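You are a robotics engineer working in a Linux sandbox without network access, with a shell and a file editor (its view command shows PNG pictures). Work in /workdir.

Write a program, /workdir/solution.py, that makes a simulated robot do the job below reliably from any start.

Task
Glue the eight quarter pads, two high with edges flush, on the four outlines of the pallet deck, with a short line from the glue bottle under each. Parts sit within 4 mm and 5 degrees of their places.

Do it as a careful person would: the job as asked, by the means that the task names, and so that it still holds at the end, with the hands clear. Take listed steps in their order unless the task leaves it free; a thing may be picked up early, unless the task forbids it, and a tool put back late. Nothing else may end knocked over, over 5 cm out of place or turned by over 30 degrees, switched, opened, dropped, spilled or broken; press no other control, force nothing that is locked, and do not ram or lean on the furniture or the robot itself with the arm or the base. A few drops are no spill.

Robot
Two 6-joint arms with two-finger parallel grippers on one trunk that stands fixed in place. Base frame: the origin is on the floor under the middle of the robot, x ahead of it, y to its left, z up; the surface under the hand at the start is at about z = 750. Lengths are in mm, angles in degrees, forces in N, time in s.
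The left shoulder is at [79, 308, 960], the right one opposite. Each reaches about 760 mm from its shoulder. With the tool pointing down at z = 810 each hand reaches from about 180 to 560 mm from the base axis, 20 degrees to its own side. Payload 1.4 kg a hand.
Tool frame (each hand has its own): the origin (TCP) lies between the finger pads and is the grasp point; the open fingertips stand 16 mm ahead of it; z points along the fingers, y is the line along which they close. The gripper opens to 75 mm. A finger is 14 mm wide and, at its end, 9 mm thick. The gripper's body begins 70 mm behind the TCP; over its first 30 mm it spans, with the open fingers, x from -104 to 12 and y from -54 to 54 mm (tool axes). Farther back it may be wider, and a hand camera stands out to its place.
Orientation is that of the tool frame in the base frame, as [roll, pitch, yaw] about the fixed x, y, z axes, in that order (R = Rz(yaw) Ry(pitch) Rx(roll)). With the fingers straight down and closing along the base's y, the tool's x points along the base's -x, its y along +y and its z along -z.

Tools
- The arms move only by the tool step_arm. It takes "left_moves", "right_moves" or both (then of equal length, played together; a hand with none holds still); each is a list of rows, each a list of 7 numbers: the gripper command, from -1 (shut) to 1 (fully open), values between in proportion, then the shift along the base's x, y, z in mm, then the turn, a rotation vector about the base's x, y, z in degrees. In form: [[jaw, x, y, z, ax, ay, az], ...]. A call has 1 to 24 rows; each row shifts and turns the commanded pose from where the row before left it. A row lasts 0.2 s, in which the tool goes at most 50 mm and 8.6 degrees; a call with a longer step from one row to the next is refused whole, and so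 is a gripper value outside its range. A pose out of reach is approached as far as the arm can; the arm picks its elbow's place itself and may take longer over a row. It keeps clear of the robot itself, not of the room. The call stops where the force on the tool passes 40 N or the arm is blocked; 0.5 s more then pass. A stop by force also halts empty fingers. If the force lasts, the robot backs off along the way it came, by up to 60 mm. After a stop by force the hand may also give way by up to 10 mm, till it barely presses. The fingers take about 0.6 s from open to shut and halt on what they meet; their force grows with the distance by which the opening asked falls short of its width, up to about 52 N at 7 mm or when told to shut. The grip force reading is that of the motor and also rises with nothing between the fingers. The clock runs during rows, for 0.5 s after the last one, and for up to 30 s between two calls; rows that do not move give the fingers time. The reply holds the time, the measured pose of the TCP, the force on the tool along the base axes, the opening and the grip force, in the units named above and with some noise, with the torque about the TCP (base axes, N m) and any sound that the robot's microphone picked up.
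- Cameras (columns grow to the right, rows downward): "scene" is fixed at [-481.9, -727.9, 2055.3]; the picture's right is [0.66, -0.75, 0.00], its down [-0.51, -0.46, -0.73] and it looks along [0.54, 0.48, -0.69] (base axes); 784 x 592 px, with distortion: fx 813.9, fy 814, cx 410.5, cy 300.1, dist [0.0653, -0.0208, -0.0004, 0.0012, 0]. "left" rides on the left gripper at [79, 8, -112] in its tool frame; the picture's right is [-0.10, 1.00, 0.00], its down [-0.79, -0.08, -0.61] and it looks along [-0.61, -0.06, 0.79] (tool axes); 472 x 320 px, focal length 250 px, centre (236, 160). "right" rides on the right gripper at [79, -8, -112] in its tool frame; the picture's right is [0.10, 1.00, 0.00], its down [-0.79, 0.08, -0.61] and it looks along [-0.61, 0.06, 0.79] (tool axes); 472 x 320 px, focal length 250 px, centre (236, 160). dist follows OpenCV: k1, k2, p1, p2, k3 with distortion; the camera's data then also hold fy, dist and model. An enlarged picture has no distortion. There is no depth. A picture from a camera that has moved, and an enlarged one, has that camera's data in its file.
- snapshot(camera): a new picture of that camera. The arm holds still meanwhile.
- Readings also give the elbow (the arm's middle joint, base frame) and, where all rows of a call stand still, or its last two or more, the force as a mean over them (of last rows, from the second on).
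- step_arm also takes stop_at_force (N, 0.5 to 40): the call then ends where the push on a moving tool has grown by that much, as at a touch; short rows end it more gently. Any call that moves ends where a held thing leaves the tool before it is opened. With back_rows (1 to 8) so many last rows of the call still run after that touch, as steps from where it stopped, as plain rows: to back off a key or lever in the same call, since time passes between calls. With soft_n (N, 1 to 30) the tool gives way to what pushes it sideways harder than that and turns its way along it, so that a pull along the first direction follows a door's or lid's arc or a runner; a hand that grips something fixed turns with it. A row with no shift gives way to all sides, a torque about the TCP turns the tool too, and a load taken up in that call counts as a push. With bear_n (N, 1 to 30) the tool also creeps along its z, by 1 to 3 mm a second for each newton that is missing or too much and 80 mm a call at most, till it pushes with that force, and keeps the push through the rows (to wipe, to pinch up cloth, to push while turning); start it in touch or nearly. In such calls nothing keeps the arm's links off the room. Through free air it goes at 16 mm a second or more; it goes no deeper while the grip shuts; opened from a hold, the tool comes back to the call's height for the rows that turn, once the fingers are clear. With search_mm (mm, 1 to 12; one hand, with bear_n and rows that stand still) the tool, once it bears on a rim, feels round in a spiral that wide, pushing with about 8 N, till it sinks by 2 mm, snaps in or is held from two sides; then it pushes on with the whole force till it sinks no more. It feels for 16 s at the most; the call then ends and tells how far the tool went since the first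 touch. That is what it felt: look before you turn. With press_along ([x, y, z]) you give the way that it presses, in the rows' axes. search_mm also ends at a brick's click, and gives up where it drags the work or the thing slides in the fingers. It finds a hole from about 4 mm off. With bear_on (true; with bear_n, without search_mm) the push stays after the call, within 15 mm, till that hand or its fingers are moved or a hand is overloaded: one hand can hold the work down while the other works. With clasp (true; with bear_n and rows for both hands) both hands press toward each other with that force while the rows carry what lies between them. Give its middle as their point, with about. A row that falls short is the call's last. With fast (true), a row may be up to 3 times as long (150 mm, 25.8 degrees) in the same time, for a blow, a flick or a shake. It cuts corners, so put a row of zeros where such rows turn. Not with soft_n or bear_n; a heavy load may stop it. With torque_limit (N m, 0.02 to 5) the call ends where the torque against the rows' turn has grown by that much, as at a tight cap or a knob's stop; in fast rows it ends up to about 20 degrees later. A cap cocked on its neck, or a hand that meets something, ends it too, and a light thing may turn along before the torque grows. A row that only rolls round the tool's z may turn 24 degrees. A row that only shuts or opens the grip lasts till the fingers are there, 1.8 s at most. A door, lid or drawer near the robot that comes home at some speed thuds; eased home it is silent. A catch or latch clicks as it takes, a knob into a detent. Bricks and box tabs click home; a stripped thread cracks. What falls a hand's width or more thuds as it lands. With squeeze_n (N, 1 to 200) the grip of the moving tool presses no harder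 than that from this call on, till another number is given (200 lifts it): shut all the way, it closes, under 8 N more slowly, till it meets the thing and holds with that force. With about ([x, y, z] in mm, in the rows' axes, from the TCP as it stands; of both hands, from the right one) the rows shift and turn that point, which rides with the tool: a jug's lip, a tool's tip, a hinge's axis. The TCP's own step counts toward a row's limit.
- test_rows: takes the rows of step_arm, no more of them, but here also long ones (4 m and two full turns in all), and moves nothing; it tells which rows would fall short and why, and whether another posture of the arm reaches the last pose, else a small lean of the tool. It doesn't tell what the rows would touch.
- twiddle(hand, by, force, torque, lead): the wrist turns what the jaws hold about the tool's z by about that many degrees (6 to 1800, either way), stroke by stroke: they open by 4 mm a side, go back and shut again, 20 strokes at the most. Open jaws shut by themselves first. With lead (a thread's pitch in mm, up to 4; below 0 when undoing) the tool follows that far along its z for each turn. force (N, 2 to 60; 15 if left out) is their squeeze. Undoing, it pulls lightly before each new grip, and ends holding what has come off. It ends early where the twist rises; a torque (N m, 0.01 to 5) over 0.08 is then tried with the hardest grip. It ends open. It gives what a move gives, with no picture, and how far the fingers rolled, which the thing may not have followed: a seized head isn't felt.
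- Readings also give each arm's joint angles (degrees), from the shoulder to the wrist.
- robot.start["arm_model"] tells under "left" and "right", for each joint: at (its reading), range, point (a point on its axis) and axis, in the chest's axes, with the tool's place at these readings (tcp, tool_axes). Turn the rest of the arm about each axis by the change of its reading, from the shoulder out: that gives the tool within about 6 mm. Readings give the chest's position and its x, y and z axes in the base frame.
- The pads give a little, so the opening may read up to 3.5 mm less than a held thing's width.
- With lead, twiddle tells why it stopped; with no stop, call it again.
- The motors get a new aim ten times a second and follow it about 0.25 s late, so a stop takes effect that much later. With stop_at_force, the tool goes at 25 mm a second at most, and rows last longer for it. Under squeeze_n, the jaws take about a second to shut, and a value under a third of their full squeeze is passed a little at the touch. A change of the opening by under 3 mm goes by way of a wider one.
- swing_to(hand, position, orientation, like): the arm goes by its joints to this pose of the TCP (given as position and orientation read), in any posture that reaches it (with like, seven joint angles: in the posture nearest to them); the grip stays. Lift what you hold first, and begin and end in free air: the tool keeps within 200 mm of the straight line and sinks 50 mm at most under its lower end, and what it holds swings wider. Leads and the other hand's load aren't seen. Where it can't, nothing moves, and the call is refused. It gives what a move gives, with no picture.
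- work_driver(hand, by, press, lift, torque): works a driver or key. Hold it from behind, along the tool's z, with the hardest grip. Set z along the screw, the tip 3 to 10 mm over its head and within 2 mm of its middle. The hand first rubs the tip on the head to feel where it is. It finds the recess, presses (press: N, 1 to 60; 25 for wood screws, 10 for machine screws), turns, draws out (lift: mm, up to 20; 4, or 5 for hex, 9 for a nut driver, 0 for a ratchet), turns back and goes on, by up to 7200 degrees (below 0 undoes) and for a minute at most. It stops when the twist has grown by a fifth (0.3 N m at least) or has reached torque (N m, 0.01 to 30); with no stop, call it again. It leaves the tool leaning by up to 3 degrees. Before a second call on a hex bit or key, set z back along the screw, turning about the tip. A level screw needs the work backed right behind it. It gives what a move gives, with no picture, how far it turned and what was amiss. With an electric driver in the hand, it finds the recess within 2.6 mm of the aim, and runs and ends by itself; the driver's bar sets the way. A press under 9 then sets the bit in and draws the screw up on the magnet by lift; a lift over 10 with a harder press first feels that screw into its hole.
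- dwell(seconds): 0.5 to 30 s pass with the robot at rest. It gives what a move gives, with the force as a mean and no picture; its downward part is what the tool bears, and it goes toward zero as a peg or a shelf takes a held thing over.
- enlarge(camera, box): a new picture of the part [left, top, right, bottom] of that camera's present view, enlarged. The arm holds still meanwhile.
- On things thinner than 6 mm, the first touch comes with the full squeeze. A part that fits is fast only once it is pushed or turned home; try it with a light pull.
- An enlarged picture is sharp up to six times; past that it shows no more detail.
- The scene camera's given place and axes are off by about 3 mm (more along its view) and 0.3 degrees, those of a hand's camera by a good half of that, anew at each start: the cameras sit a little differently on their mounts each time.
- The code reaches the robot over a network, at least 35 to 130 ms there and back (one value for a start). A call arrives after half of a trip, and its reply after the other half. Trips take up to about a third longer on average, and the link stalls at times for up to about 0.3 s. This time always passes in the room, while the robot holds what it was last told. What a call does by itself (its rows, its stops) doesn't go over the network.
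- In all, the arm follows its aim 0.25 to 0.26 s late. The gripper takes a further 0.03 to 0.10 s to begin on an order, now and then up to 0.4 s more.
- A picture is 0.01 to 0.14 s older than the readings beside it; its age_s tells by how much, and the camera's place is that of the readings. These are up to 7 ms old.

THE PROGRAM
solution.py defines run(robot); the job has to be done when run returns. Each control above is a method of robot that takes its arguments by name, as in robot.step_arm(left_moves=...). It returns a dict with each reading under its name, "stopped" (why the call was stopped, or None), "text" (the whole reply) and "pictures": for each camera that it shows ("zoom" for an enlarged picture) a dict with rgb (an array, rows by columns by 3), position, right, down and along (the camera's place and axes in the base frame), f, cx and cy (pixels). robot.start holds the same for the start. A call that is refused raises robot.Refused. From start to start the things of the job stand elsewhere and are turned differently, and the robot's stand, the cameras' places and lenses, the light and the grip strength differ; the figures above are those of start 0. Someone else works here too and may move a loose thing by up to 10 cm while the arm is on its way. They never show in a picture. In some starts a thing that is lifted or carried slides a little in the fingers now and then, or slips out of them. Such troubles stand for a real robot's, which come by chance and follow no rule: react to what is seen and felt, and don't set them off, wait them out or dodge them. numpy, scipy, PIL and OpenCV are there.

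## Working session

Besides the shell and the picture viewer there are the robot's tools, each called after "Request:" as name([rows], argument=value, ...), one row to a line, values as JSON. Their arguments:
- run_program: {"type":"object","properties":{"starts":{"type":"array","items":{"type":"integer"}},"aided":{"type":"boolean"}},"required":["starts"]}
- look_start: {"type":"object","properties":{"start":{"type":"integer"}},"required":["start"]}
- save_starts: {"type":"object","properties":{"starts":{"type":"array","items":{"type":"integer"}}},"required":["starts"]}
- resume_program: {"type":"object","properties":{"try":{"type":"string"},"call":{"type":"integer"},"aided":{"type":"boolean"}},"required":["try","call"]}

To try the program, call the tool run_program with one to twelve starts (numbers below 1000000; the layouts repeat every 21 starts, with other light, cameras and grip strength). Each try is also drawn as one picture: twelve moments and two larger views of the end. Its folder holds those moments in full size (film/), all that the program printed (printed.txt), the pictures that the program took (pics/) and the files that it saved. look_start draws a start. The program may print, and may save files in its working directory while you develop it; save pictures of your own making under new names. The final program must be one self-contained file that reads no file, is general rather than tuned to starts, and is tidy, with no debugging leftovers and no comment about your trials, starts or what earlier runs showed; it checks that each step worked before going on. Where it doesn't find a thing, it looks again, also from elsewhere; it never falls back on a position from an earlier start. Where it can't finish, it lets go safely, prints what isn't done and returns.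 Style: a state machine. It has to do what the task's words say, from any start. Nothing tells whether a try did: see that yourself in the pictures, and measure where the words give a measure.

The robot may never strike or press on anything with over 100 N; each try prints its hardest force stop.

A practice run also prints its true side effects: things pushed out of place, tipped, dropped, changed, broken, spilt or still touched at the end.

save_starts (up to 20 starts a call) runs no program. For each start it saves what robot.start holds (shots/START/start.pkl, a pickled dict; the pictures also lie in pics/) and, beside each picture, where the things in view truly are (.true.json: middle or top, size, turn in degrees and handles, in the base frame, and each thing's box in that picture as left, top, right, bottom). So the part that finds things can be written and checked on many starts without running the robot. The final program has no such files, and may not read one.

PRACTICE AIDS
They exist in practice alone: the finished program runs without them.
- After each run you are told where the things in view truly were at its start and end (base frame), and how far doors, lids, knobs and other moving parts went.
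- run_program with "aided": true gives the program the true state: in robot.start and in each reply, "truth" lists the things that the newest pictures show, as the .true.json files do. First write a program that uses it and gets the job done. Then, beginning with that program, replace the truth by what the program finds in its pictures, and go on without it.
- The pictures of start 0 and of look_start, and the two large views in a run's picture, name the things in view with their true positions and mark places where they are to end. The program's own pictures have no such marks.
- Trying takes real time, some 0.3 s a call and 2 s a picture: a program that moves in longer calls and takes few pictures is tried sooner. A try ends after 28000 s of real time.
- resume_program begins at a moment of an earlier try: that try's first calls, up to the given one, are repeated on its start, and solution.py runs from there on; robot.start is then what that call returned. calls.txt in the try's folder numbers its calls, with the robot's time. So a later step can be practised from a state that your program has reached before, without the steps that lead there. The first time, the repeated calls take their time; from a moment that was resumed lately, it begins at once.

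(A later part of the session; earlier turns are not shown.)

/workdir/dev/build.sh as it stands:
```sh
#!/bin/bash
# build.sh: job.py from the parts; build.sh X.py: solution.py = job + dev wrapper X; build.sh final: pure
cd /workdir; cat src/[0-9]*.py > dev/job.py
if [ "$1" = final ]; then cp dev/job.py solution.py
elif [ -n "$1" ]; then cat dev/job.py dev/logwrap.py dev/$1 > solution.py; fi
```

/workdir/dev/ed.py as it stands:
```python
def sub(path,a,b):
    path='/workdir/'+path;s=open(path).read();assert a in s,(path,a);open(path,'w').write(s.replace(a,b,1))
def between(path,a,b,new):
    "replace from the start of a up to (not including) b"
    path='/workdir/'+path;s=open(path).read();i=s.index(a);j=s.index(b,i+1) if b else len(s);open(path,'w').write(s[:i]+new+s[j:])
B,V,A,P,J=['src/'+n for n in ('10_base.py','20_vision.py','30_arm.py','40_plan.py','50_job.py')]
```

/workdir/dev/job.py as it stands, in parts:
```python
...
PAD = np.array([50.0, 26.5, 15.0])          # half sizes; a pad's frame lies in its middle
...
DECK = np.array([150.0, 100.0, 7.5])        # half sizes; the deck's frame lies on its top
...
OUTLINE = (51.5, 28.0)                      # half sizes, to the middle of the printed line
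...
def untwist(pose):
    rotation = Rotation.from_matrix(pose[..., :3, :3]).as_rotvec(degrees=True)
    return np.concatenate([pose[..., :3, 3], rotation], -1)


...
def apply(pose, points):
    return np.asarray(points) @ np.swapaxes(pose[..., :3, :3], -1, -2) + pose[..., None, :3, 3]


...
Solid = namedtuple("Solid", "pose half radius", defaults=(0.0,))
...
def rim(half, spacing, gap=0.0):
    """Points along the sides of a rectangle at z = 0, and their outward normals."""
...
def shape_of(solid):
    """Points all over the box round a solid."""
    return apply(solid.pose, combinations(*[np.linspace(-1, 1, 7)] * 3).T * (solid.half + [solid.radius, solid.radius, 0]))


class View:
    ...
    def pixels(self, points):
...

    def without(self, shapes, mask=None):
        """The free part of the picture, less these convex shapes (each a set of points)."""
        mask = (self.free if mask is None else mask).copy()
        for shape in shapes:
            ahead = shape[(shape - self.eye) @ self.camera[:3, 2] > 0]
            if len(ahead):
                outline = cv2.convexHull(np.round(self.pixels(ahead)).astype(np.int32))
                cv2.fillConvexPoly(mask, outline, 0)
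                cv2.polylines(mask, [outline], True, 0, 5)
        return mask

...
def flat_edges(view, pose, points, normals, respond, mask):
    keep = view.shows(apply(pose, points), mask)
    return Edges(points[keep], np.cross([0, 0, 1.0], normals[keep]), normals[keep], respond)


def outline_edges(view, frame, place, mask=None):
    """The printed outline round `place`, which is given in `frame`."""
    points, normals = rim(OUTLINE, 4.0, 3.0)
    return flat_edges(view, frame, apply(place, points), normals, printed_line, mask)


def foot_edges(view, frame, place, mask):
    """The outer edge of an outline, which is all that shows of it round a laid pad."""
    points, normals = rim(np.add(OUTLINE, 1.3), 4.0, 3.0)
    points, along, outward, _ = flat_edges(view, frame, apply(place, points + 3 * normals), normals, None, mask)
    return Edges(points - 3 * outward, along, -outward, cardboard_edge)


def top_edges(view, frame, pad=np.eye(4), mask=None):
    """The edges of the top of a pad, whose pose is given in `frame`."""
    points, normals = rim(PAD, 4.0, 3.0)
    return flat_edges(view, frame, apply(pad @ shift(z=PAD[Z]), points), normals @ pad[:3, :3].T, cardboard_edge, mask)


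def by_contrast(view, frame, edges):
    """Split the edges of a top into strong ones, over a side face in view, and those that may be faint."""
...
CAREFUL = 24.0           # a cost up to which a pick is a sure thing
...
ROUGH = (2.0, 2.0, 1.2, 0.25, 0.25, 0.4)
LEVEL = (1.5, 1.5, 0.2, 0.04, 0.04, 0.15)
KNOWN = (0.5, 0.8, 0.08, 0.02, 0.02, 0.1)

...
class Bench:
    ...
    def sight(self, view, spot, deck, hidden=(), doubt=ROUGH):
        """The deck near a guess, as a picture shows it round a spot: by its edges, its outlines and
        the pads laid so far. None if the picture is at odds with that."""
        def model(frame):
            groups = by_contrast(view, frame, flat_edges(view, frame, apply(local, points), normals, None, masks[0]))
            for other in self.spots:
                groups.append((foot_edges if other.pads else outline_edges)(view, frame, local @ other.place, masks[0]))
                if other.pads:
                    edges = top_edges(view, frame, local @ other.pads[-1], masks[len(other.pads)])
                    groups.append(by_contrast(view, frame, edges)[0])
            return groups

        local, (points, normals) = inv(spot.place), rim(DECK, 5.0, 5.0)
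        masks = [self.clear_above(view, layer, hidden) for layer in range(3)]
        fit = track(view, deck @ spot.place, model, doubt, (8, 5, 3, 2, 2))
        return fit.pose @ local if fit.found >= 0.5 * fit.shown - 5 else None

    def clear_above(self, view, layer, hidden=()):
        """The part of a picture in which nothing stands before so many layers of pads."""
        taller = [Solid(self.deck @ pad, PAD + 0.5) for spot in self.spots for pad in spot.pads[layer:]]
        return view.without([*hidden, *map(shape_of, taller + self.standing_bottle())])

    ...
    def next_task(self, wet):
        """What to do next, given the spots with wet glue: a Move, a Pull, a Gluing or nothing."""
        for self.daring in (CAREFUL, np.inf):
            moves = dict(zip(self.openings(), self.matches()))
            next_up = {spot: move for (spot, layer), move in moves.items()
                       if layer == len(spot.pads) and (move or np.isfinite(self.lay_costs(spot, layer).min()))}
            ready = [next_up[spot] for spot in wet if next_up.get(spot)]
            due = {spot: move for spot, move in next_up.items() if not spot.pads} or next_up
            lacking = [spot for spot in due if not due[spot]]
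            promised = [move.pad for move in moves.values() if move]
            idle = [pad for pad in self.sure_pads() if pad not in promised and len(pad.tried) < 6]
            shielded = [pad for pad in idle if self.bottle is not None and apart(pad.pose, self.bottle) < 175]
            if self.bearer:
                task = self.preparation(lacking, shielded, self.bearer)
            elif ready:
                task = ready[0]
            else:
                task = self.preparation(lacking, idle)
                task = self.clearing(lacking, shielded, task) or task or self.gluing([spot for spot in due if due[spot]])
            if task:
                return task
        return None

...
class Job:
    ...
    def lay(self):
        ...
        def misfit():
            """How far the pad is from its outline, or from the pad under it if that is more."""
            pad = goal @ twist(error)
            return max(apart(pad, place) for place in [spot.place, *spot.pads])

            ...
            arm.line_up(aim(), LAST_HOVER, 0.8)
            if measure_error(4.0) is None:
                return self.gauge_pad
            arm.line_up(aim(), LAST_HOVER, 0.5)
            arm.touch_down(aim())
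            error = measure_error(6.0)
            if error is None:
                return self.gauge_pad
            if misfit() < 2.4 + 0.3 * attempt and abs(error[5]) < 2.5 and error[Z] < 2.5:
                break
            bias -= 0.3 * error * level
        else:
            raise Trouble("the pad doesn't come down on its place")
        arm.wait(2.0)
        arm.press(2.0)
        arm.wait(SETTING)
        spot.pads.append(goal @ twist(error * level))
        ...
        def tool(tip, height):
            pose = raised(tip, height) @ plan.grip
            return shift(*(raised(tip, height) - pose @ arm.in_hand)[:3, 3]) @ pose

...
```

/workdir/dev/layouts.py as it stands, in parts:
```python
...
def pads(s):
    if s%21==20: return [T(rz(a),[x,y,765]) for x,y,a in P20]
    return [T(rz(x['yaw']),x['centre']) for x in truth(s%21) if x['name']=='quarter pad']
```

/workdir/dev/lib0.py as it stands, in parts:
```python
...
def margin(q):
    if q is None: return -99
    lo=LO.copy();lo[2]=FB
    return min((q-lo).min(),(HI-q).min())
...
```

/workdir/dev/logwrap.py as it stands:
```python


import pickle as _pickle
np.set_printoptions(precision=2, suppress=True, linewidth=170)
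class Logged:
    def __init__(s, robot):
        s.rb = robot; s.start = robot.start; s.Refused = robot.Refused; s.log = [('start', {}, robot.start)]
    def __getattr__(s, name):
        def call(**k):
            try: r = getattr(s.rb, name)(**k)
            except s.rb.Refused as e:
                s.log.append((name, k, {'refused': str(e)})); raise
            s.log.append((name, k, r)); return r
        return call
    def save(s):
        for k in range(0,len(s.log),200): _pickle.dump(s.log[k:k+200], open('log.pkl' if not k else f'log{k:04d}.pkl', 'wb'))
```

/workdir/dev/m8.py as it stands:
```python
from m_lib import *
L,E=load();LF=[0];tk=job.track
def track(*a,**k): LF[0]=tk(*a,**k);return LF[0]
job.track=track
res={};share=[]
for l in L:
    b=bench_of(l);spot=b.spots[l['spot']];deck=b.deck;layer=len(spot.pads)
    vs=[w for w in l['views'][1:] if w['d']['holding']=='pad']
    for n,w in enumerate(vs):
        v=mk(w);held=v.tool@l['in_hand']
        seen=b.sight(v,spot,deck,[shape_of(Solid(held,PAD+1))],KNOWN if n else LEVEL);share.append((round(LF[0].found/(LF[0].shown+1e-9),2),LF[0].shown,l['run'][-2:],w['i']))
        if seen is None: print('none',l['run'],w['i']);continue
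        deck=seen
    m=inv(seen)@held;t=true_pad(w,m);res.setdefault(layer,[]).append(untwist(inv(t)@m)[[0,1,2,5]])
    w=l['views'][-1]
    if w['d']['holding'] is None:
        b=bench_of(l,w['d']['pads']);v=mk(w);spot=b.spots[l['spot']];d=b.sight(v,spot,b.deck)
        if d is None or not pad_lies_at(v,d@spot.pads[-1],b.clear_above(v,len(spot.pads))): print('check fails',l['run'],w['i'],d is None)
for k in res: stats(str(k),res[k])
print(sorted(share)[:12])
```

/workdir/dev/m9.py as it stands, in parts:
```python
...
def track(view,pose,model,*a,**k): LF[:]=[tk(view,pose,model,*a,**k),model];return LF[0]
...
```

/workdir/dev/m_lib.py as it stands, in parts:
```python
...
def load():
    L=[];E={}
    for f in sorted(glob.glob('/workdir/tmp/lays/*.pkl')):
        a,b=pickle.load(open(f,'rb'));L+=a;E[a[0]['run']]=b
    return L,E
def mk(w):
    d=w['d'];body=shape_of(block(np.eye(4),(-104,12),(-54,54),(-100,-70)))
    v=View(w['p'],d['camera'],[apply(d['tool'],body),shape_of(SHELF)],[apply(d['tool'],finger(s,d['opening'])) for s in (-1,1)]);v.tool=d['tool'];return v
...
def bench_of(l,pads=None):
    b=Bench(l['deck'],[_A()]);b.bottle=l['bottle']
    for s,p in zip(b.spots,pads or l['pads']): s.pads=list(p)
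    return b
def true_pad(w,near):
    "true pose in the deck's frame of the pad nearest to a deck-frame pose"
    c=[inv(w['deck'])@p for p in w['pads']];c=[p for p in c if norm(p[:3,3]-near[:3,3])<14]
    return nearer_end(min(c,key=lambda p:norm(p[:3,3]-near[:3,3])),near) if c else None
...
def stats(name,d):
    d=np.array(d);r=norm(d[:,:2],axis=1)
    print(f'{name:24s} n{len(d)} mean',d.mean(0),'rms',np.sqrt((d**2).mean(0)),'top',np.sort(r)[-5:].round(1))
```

View /workdir/tmp/m.png

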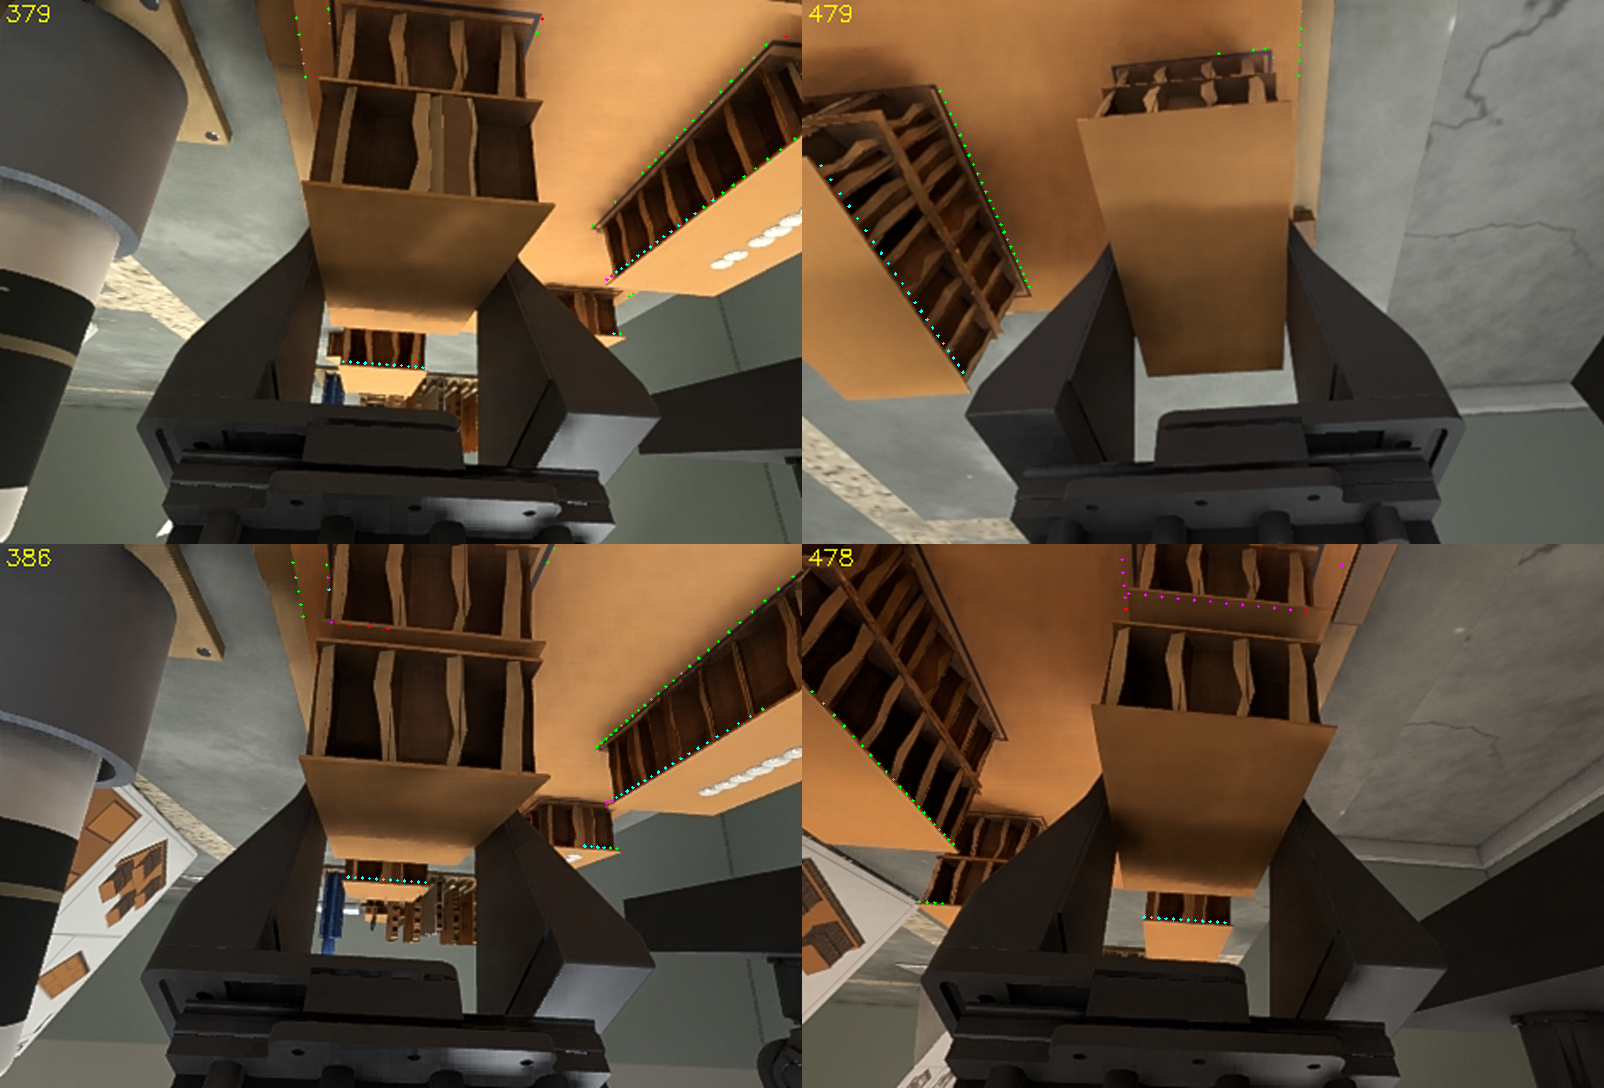

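```bash
cd /workdir/dev; cat > m10.py <<'E'
from m_lib import *
import multiprocessing as mp
L,E=load()
C=[]
def exact(view,shapes,mask,w):
    mask=mask.copy()
    for shape in shapes:
        ahead = shape[(shape - view.eye) @ view.camera[:3, 2] > 0]
        if len(ahead): cv2.fillConvexPoly(mask, cv2.convexHull(np.round(view.pixels(ahead)).astype(np.int32)), 0)
    return mask
for l in L:
    b=bench_of(l);spot=b.spots[l['spot']];S=[]
    for w in [w for w in l['views'][1:] if w['d']['holding']=='pad']:
        v=mk(w);held=v.tool@l['in_hand'];t=true_pad(w,inv(b.deck)@held)
        M=[b.clear_above(v,n,[shape_of(Solid(held,PAD+1))]) for n in range(3)]
        M.append(exact(v,[shape_of(Solid(b.deck@p,PAD)) for s in b.spots for p in s.pads],M[2],0))
        v.masks=[np.packbits(m) for m in M]
        v.rgb8=w['p']['rgb'];v.rgb=v.frame=v.free=v.beyond_body=None
        S.append((v,held,t,w['i']))
    C.append((l,b,spot,S))
def sight(b,view,spot,deck,o,spread):
    view.rgb=view.rgb8.astype(np.float32);masks=[np.unpackbits(m).reshape(320,472) for m in view.masks]
    def up(e,by): return e._replace(points=e.points+[0,0,by])
    local, (points, normals) = inv(spot.place), rim(DECK, 5.0, 5.0)
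    def model(frame):
        groups = by_contrast(view, frame, flat_edges(view, frame, apply(local, points), normals, None, masks[0]))
        groups[0]=up(groups[0],o.get('deck',0))
        for other in b.spots:
            if not other.pads: groups.append(outline_edges(view, frame, local @ other.place, masks[0]));continue
            n=len(other.pads)
            groups.append(up(by_contrast(view, frame, top_edges(view, frame, local @ other.pads[-1], masks[n]))[0],0.6+o.get('pad',0)+n*o.get('gap',0.5)))
            P,N=rim(np.add(OUTLINE,o.get('foot',1.3)),4.0,3.0);e=flat_edges(view,frame,apply(local@other.place,P),N,cardboard_edge,masks[3])
            groups.append(e._replace(outward=-e.outward))
        return groups
    fit = track(view, deck @ spot.place, model, spread, (8, 5, 3, 2, 2))
    view.rgb=None
    return fit.pose @ local,fit
def ev(a):
    name,o=a;res={};sh=[]
    for l,b,spot,S in C:
        deck=b.deck;layer=len(spot.pads)
        for n,(v,held,t,i) in enumerate(S):
            deck,fit=sight(b,v,spot,deck,o,o.get('later',KNOWN) if n else o.get('first',LEVEL));sh.append(fit.found/(fit.shown+1e-9))
        res.setdefault(layer,[]).append(untwist(inv(t)@inv(deck)@held)[[0,1,2,5]]*[1,1 if l['hand']=='left' else -1,1,1])
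    return name,res,sh
def scan(V):
    with mp.Pool(2) as p:
        for name,res,sh in p.imap(ev,V):
            for k in res: stats(f'{name} L{k}',res[k])
            print('   share',np.mean(sh).round(3),np.sort(sh)[:6])
if __name__=='__main__':
    scan([('g0',dict(gap=0)),('g.5',dict(gap=.5)),('g.9',dict(gap=.9)),('g.5 f1',dict(foot=1.0)),('g.5 f1.6',dict(foot=1.6)),
      ('g.5 loose',dict(first=(1.5,1.5,.4,.08,.08,.2),later=(.5,.8,.15,.04,.04,.12)))])
E
export OMP_NUM_THREADS=1; time python m10.py
```

```text
g0 L0                    n44 mean [ 0.24 -0.01 -0.44 -0.01] rms [0.59 0.5  0.63 0.26] top [1.2 1.2 1.2 1.4 1.7]
g0 L1                    n44 mean [ 0.2  -0.13 -0.59 -0.08] rms [0.67 0.48 0.76 0.24] top [1.2 1.3 1.4 1.9 2.4]
   share 0.897 [0.45 0.46 0.55 0.61 0.63 0.63]
g.5 L0                   n44 mean [ 0.24 -0.02 -0.43 -0.  ] rms [0.59 0.51 0.62 0.26] top [1.2 1.2 1.2 1.4 1.7]
g.5 L1                   n44 mean [ 0.28 -0.12 -0.53 -0.08] rms [0.8  0.46 0.71 0.24] top [1.4 1.4 1.8 2.2 2.8]
   share 0.867 [0.42 0.54 0.55 0.58 0.58 0.6 ]
g.9 L0                   n44 mean [ 0.24 -0.03 -0.43 -0.  ] rms [0.59 0.52 0.62 0.26] top [1.1 1.2 1.2 1.4 1.7]
g.9 L1                   n44 mean [ 0.31 -0.13 -0.51 -0.08] rms [0.97 0.48 0.7  0.24] top [1.4 1.6 2.2 2.4 4.2]
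   share 0.821 [0.41 0.52 0.53 0.53 0.54 0.54]
g.5 f1 L0                n44 mean [ 0.24  0.07 -0.42  0.  ] rms [0.59 0.55 0.61 0.25] top [1.2 1.3 1.4 1.5 1.7]
g.5 f1 L1                n44 mean [ 0.46 -0.08 -0.53 -0.09] rms [0.8  0.59 0.72 0.25] top [1.4 1.4 1.9 2.2 2.9]
   share 0.886 [0.41 0.53 0.56 0.57 0.59 0.59]
g.5 f1.6 L0              n44 mean [ 0.24 -0.1  -0.46 -0.  ] rms [0.58 0.53 0.64 0.27] top [1.2 1.2 1.3 1.4 1.6]
g.5 f1.6 L1              n44 mean [ 0.02 -0.14 -0.55 -0.08] rms [0.78 0.45 0.72 0.24] top [1.2 1.3 1.3 2.2 2.8]
   share 0.822 [0.43 0.47 0.52 0.53 0.54 0.54]
g.5 loose L0             n44 mean [ 0.19  0.03 -0.35  0.  ] rms [0.57 0.46 0.55 0.26] top [1.1 1.2 1.2 1.4 1.4]
g.5 loose L1             n44 mean [ 0.19 -0.08 -0.41 -0.08] rms [0.74 0.41 0.64 0.24] top [1.2 1.2 1.3 2.2 2.8]
   share 0.884 [0.54 0.58 0.6  0.62 0.62 0.63]
real	2m16.886s
user	4m23.142s
sys	0m0.564s
```

```bash
cd /workdir/dev; python - <<'E'
s=open('m10.py').read()
s=s.replace("e=flat_edges(view,frame,apply(local@other.place,P),N,cardboard_edge,masks[3])","k=o.get('out',0);e=flat_edges(view,frame,apply(local@other.place,P+k*N),N,cardboard_edge,masks[3]);e=e._replace(points=e.points-k*e.outward)")
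s=s.replace("    return name,res,sh","        if norm(res[layer][-1][:2])>1.75: name+=f\" {l['run'][-2:]}/{i}\"\n    return name,res,sh").replace("stats(f'{name} L{k}',res[k])","stats(f'L{k}',res[k])").replace("print('   share'","print('  ',name,'share'")
open('m10.py','w').write(s)
E
cat > m11.py <<'E'
from m10 import *
a=dict(first=(1.5,1.5,.3,.08,.08,.2),later=(.5,.8,.12,.04,.04,.12),gap=0,pad=-.3)
b=dict(first=(1.5,1.5,.25,.15,.15,.2),later=(.5,.8,.1,.08,.08,.12),gap=0,pad=-.3)
scan([('a',a),('a out.7',dict(a,out=.7)),('a out1.5',dict(a,out=1.5)),('b',b),('b out.7',dict(b,out=.7)),('b f1.1',dict(b,foot=1.1,out=.7)),('b pad0',dict(b,pad=0,out=.7)),('b pad-.6',dict(b,pad=-.6,out=.7))])
E
export OMP_NUM_THREADS=1; time python m11.py
```

```text
L0                       n44 mean [ 0.21  0.03 -0.42 -0.01] rms [0.58 0.47 0.62 0.26] top [1.2 1.2 1.2 1.4 1.5]
L1                       n44 mean [ 0.19 -0.15 -0.65 -0.08] rms [0.63 0.52 0.8  0.24] top [1.3 1.4 1.6 1.7 2.1]
   a 22/388 share 0.906 [0.44 0.55 0.61 0.63 0.63 0.63]
L0                       n44 mean [ 0.21  0.03 -0.42 -0.01] rms [0.58 0.47 0.61 0.26] top [1.2 1.2 1.2 1.4 1.5]
L1                       n44 mean [ 0.18 -0.13 -0.65 -0.08] rms [0.64 0.45 0.8  0.25] top [1.1 1.2 1.4 1.6 2.2]
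   a out.7 22/388 share 0.905 [0.46 0.55 0.6  0.61 0.64 0.67]
L0                       n44 mean [ 0.21  0.03 -0.42 -0.01] rms [0.58 0.47 0.61 0.26] top [1.2 1.2 1.2 1.4 1.4]
L1                       n44 mean [ 0.22 -0.13 -0.65 -0.08] rms [0.69 0.46 0.8  0.25] top [1.2 1.4 1.6 1.8 2.2]
   a out1.5 22/388 41/487 share 0.902 [0.47 0.5  0.55 0.59 0.68 0.68]
L0                       n44 mean [ 0.21  0.06 -0.43 -0.01] rms [0.58 0.47 0.62 0.26] top [1.1 1.2 1.2 1.4 1.5]
L1                       n44 mean [ 0.23 -0.17 -0.63 -0.08] rms [0.76 0.52 0.79 0.24] top [1.3 1.5 1.6 1.7 3.5]
   b 22/388 share 0.908 [0.44 0.52 0.6  0.6  0.62 0.63]
L0                       n44 mean [ 0.21  0.06 -0.43 -0.01] rms [0.57 0.47 0.62 0.26] top [1.1 1.2 1.2 1.4 1.5]
L1                       n44 mean [ 0.19 -0.15 -0.63 -0.08] rms [0.64 0.46 0.79 0.25] top [1.2 1.2 1.5 1.6 2.3]
   b out.7 22/388 share 0.908 [0.47 0.55 0.59 0.61 0.64 0.67]
L0                       n44 mean [ 0.21  0.1  -0.42 -0.  ] rms [0.58 0.48 0.62 0.25] top [1.1 1.1 1.2 1.4 1.5]
L1                       n44 mean [ 0.34 -0.12 -0.63 -0.09] rms [0.67 0.45 0.79 0.26] top [1.2 1.2 1.5 1.6 2.3]
   b f1.1 22/388 share 0.908 [0.47 0.54 0.58 0.59 0.61 0.64]
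L0                       n44 mean [ 0.21  0.07 -0.41 -0.  ] rms [0.57 0.46 0.6  0.26] top [1.1 1.2 1.2 1.4 1.5]
L1                       n44 mean [ 0.19 -0.12 -0.59 -0.09] rms [0.69 0.46 0.76 0.25] top [1.2 1.2 1.3 2.  2.6]
   b pad0 22/388 40/406 share 0.906 [0.51 0.58 0.65 0.66 0.67 0.68]
L0                       n44 mean [ 0.22  0.05 -0.46 -0.01] rms [0.57 0.47 0.65 0.26] top [1.1 1.2 1.2 1.4 1.5]
L1                       n44 mean [ 0.18 -0.14 -0.66 -0.08] rms [0.62 0.43 0.81 0.25] top [1.1 1.1 1.2 1.2 2.3]
   b pad-.6 22/388 share 0.899 [0.45 0.54 0.54 0.55 0.55 0.57]
real	4m10.627s
user	7m56.015s
sys	0m0.776s
```

```bash
cd /workdir/dev; python - <<'E'
from ed import *
between(V,"def foot_edges","def top_edges",'''def foot_edges(view, frame, place, mask):
    """The outer edge of an outline, which is all that shows of it round a laid pad."""
    points, normals = rim(np.add(OUTLINE, 1.3), 4.0, 3.0)
    return flat_edges(view, frame, apply(place, points), -normals, cardboard_edge, mask)


''')
sub(V,"def without(self, shapes, mask=None):","def without(self, shapes, mask=None, margin=2):")
sub(V,'less these convex shapes (each a set of points)."""','less these convex shapes (each a set of points) and a margin."""')
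sub(V,"cv2.polylines(mask, [outline], True, 0, 5)","cv2.polylines(mask, [outline], True, 0, 2 * margin + 1)")
sub(P,'''                groups.append((foot_edges if other.pads else outline_edges)(view, frame, local @ other.place, masks[0]))
                if other.pads:
                    edges = top_edges(view, frame, local @ other.pads[-1], masks[len(other.pads)])
                    groups.append(by_contrast(view, frame, edges)[0])
''','''                if other.pads:
                    edges = top_edges(view, frame, local @ other.pads[-1], masks[len(other.pads)])
                    groups += [by_contrast(view, frame, edges)[0], foot_edges(view, frame, local @ other.place, beside)]
                else:
                    groups.append(outline_edges(view, frame, local @ other.place, masks[0]))
''')
sub(P,'''        fit = track(view, deck @ spot.place, model, doubt, (8, 5, 3, 2, 2))
        return fit.pose @ local if fit.found >= 0.5 * fit.shown - 5 else None
''','''        laid = [shape_of(Solid(self.deck @ pad, PAD - 0.7)) for other in self.spots for pad in other.pads]
        beside = view.without(laid, masks[2], margin=0)
        fit = track(view, deck @ spot.place, model, doubt, (8, 5, 3, 2, 2))
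        return fit.pose @ local if fit.found >= 0.45 * fit.shown - 5 else None
''')
sub(P,"LEVEL = (1.5, 1.5, 0.2, 0.04, 0.04, 0.15)","LEVEL = (1.5, 1.5, 0.3, 0.08, 0.08, 0.2)")
sub(P,"KNOWN = (0.5, 0.8, 0.08, 0.02, 0.02, 0.1)","KNOWN = (0.5, 0.8, 0.12, 0.04, 0.04, 0.12)")
E
./build.sh; time python m8.py
```

```text
check fails 027_start29 158 False
check fails 027_start29 369 False
check fails 027_start29 413 False
check fails 027_start37 143 False
check fails 027_start37 457 False
check fails 027_start37 496 False
0                        n44 mean [ 0.22 -0.12 -0.46 -0.01] rms [0.58 0.47 0.65 0.26] top [1.1 1.2 1.2 1.4 1.5]
1                        n44 mean [ 0.16 -0.16 -0.69 -0.08] rms [0.6  0.44 0.83 0.25] top [1.1 1.1 1.2 1.6 2.2]
[(0.47, 83, '41', 482), (0.53, 87, '41', 478), (0.54, 87, '40', 398), (0.55, 87, '40', 391), (0.56, 88, '40', 406), (0.56, 96, '40', 386), (0.61, 87, '40', 379), (0.64, 88, '41', 487), (0.65, 60, '36', 479), (0.67, 88, '22', 379), (0.68, 68, '36', 475), (0.68, 101, '22', 368)]
real	1m10.027s
user	1m9.169s
sys	0m0.455s
```

```bash
cd /workdir/dev; cat t_plan.py; cat layouts.py | head -40; cat ../runs/025_start28/trace.txt | grep -v sight | tail -40 | cut -c1-150
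```

```text
from util import *
class RB: start=pickle.load(open('../shots/0/start.pkl','rb'))
def gname(g):
    y,r,t=Rotation.from_matrix((g@inv(pointing(0)))[:3,:3]).as_euler('ZXY',degrees=True);return f'{-t:z.0f}/{-g[0,3]:z.0f}'+(f'r{r:.0f}' if abs(r)>1 else '')+(f'y{y:.0f}' if abs(y)>1 else '')
for s in map(int,sys.argv[1:]) if sys.argv[1:] else range(21):
    D=layouts.deck(s);arms=[a for a in (Arm(RB,'left'),Arm(RB,'right')) if apart(a.chain.stand,D)<670]
    b=Bench(D,arms);b.bottle=D@shift(90,180,-5);b.loose=[Loose(p,100,3) for p in layouts.pads(s)];o=[];t0=time.process_time();wet=[];tm=0
    for it in range(40):
        if not b.openings(): break
        t=time.process_time();f=b.next_task(wet);tm=max(tm,time.process_time()-t);d='!' if b.daring>100 else ''
        if b.bearer and not f: b.bearer.holding=None;o.append('back');continue
        if isinstance(f,Gluing) and not f.strokes: f.arm.holding='bottle';o.append(d+'CLEAR'+f.arm.hand[0]);continue
        if not f: o.append('STUCK'+str([p.pose[:2,3].round() for p in b.loose]));break
        if isinstance(f,Gluing): wet=[x[0] for x in f.strokes];o.append(f'{d}G{f.arm.hand[0]}{len(wet)}')
        elif isinstance(f,Pull):
            o.append(f'{d}{"P" if f.force else "H"}{f.arm.hand[0]}{f.pad.pose[:2,3].round().astype(int)}{f.length:.0f}mm@{heading(f.way):.0f}t{np.degrees(np.arccos(-f.start[2,2])):.0f}');f.pad.pose=shift(*f.way*f.length)@f.pad.pose
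        elif f.spot: o.append(f'{d}{f.arm.hand[0]}{f.cost:.0f}');f.spot.pads.append(f.goal);wet.remove(f.spot);b.loose.remove(f.pad)
        else: o.append(f'{d}F{f.arm.hand[0]}{f.pad.pose[:2,3].round().astype(int)}{gname(f.grip)}');f.pad.pose=f.goal
    print(s,' '.join(o),f'| {tm:.1f} {time.process_time()-t0:.0f}s',flush=True)
from lib0 import *
D={8:(465,20,-90),10:(465,70,-90),11:(415,70,-90),12:(465,70,-90),20:(415,170,-90)}
def deck(s):
    s%=21
    d=[] if s in D else [x for x in truth(s) if 'deck' in x['name']]
    x,y,a=D[s] if s in D else (*d[0]['centre'][:2],d[0]['yaw'])
    return T(rz(a),[x,y,773])
P20=[(339,-94,-92),(312,532,152),(420,-105,-95),(332,405,-90),(514,-92,-105),(594,214,90),(713,-81,-136),(495,466,169)]
def pads(s):
    if s%21==20: return [T(rz(a),[x,y,765]) for x,y,a in P20]
    return [T(rz(x['yaw']),x['centre']) for x in truth(s%21) if x['name']=='quarter pad']
  83.9 #41   hand [ 2.1  -0.13 -1.19  0.05  1.34  0.4 ] 40.9 (34, 37)
  83.9 #41 == draw_lines left
  86.8 #43   hand [ 2.13 -0.22 -1.25  0.33  1.36  0.24] 40.9 (34, 37)
 100.8 #49   hand [ 2.08 -0.12 -1.13  0.1   1.43  0.37] 40.9 (35, 37)
 116.8 #57   hand [ 2.42 -0.11 -2.01  0.23  0.68  0.3 ] 40.9 (35, 37)
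 128.6 #61 == return_bottle left
 131.6 #63   hand [ 2.19 -0.12 -1.47  0.13  1.03  0.35] 40.9 (34, 37)
 138.4 #68   hand [ 2.39 -0.14 -1.92  0.21  0.73  0.31] 40.9 (34, 37)
 142.3 #71 == inspect_glue left
 144.6 #73   glue 57 454
 146.7 #75   glue 56 430
 146.7 #75   glue 51 385
 146.7 #75 == pick left [419. 115.] t-0 b-0 r0 y-0 -> 0 1
 157.6 #82 == gauge_pad left
 157.6 #83   hand [-1.69 -0.11 -3.25 -0.21 -0.81 -0.03] 52.4 (89, 92)
 157.6 #83 == lay left
 183.9 #101 laid 0 [-0.7   1.72 15.    0.    0.    0.2 ]
 183.9 #101 == check_pad left
 183.9 #102   close None 31 72
 190.2 #105   close [ 0.05  0.18  0.86  0.02  0.05 -0.03] 59 72
 190.2 #105 == pick left [379. 558.] t10 b-0 r0 y-0 -> 1 6
 202.8 #113 == gauge_pad left
 202.8 #114   hand [-0.94 -0.21 -1.79 -0.06  0.09  0.12] 52.4 (73, 92)
 202.8 #114 == lay left
 229.6 #131 laid 1 [-0.82  1.13 15.    0.    0.    0.02]
 229.6 #131 == check_pad left
 229.6 #132   close None 42 72
 235.2 #134   close [-0.25  0.04 -0.16 -0.02 -0.    0.01] 56 72
 235.2 #134 == pick left [ 97. 557.] t-0 b-0 r0 y-0 -> 3 1
 246.4 #141 == gauge_pad left
 246.4 #142   hand [-1.55 -0.18 -1.42  0.05 -0.54  0.33] 52.3 (68, 92)
 246.4 #142 == lay left
 278.1 #162 laid 3 [-1.03  1.13 15.    0.    0.   -0.02]
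 278.1 #162 == check_pad left
 278.1 #163   close None 37 72
 281.7 #165   close None 35 72
 288.6 #168   close None 31 72
 288.6 #168   glue 0 0
 288.6 #168 !! trouble the pad isn't to be seen where it was laid
 288.6 #168 == recover left
```

```bash
cd /workdir/dev; python - <<'E'
from ed import *
sub(P,"for self.daring in (CAREFUL, np.inf):","for self.daring, layers in ((CAREFUL, 1), (np.inf, 1), (CAREFUL, 2), (np.inf, 2)):")
sub(P,"if not spot.pads} or next_up","if len(spot.pads) < layers} or next_up")
sub(J,"if misfit() < 2.4 + 0.3 * attempt and","if misfit() < 2.1 + 0.3 * attempt and")
E
./build.sh; python t_plan.py 7 9 2>&1 | cut -c1-400; ./build.sh x_run.py
```

```text
7 Gl4 l1 l6 l55 l1 Fl[560 526]15/12r15 Gl4 l35 l11 l10 l1 | 0.9 4s
9 Gl3 l0 l5 l1 Gl3 l4 l8 l1 STUCK[array([493., 167.]), array([564., 532.])] | 0.7 4s
```

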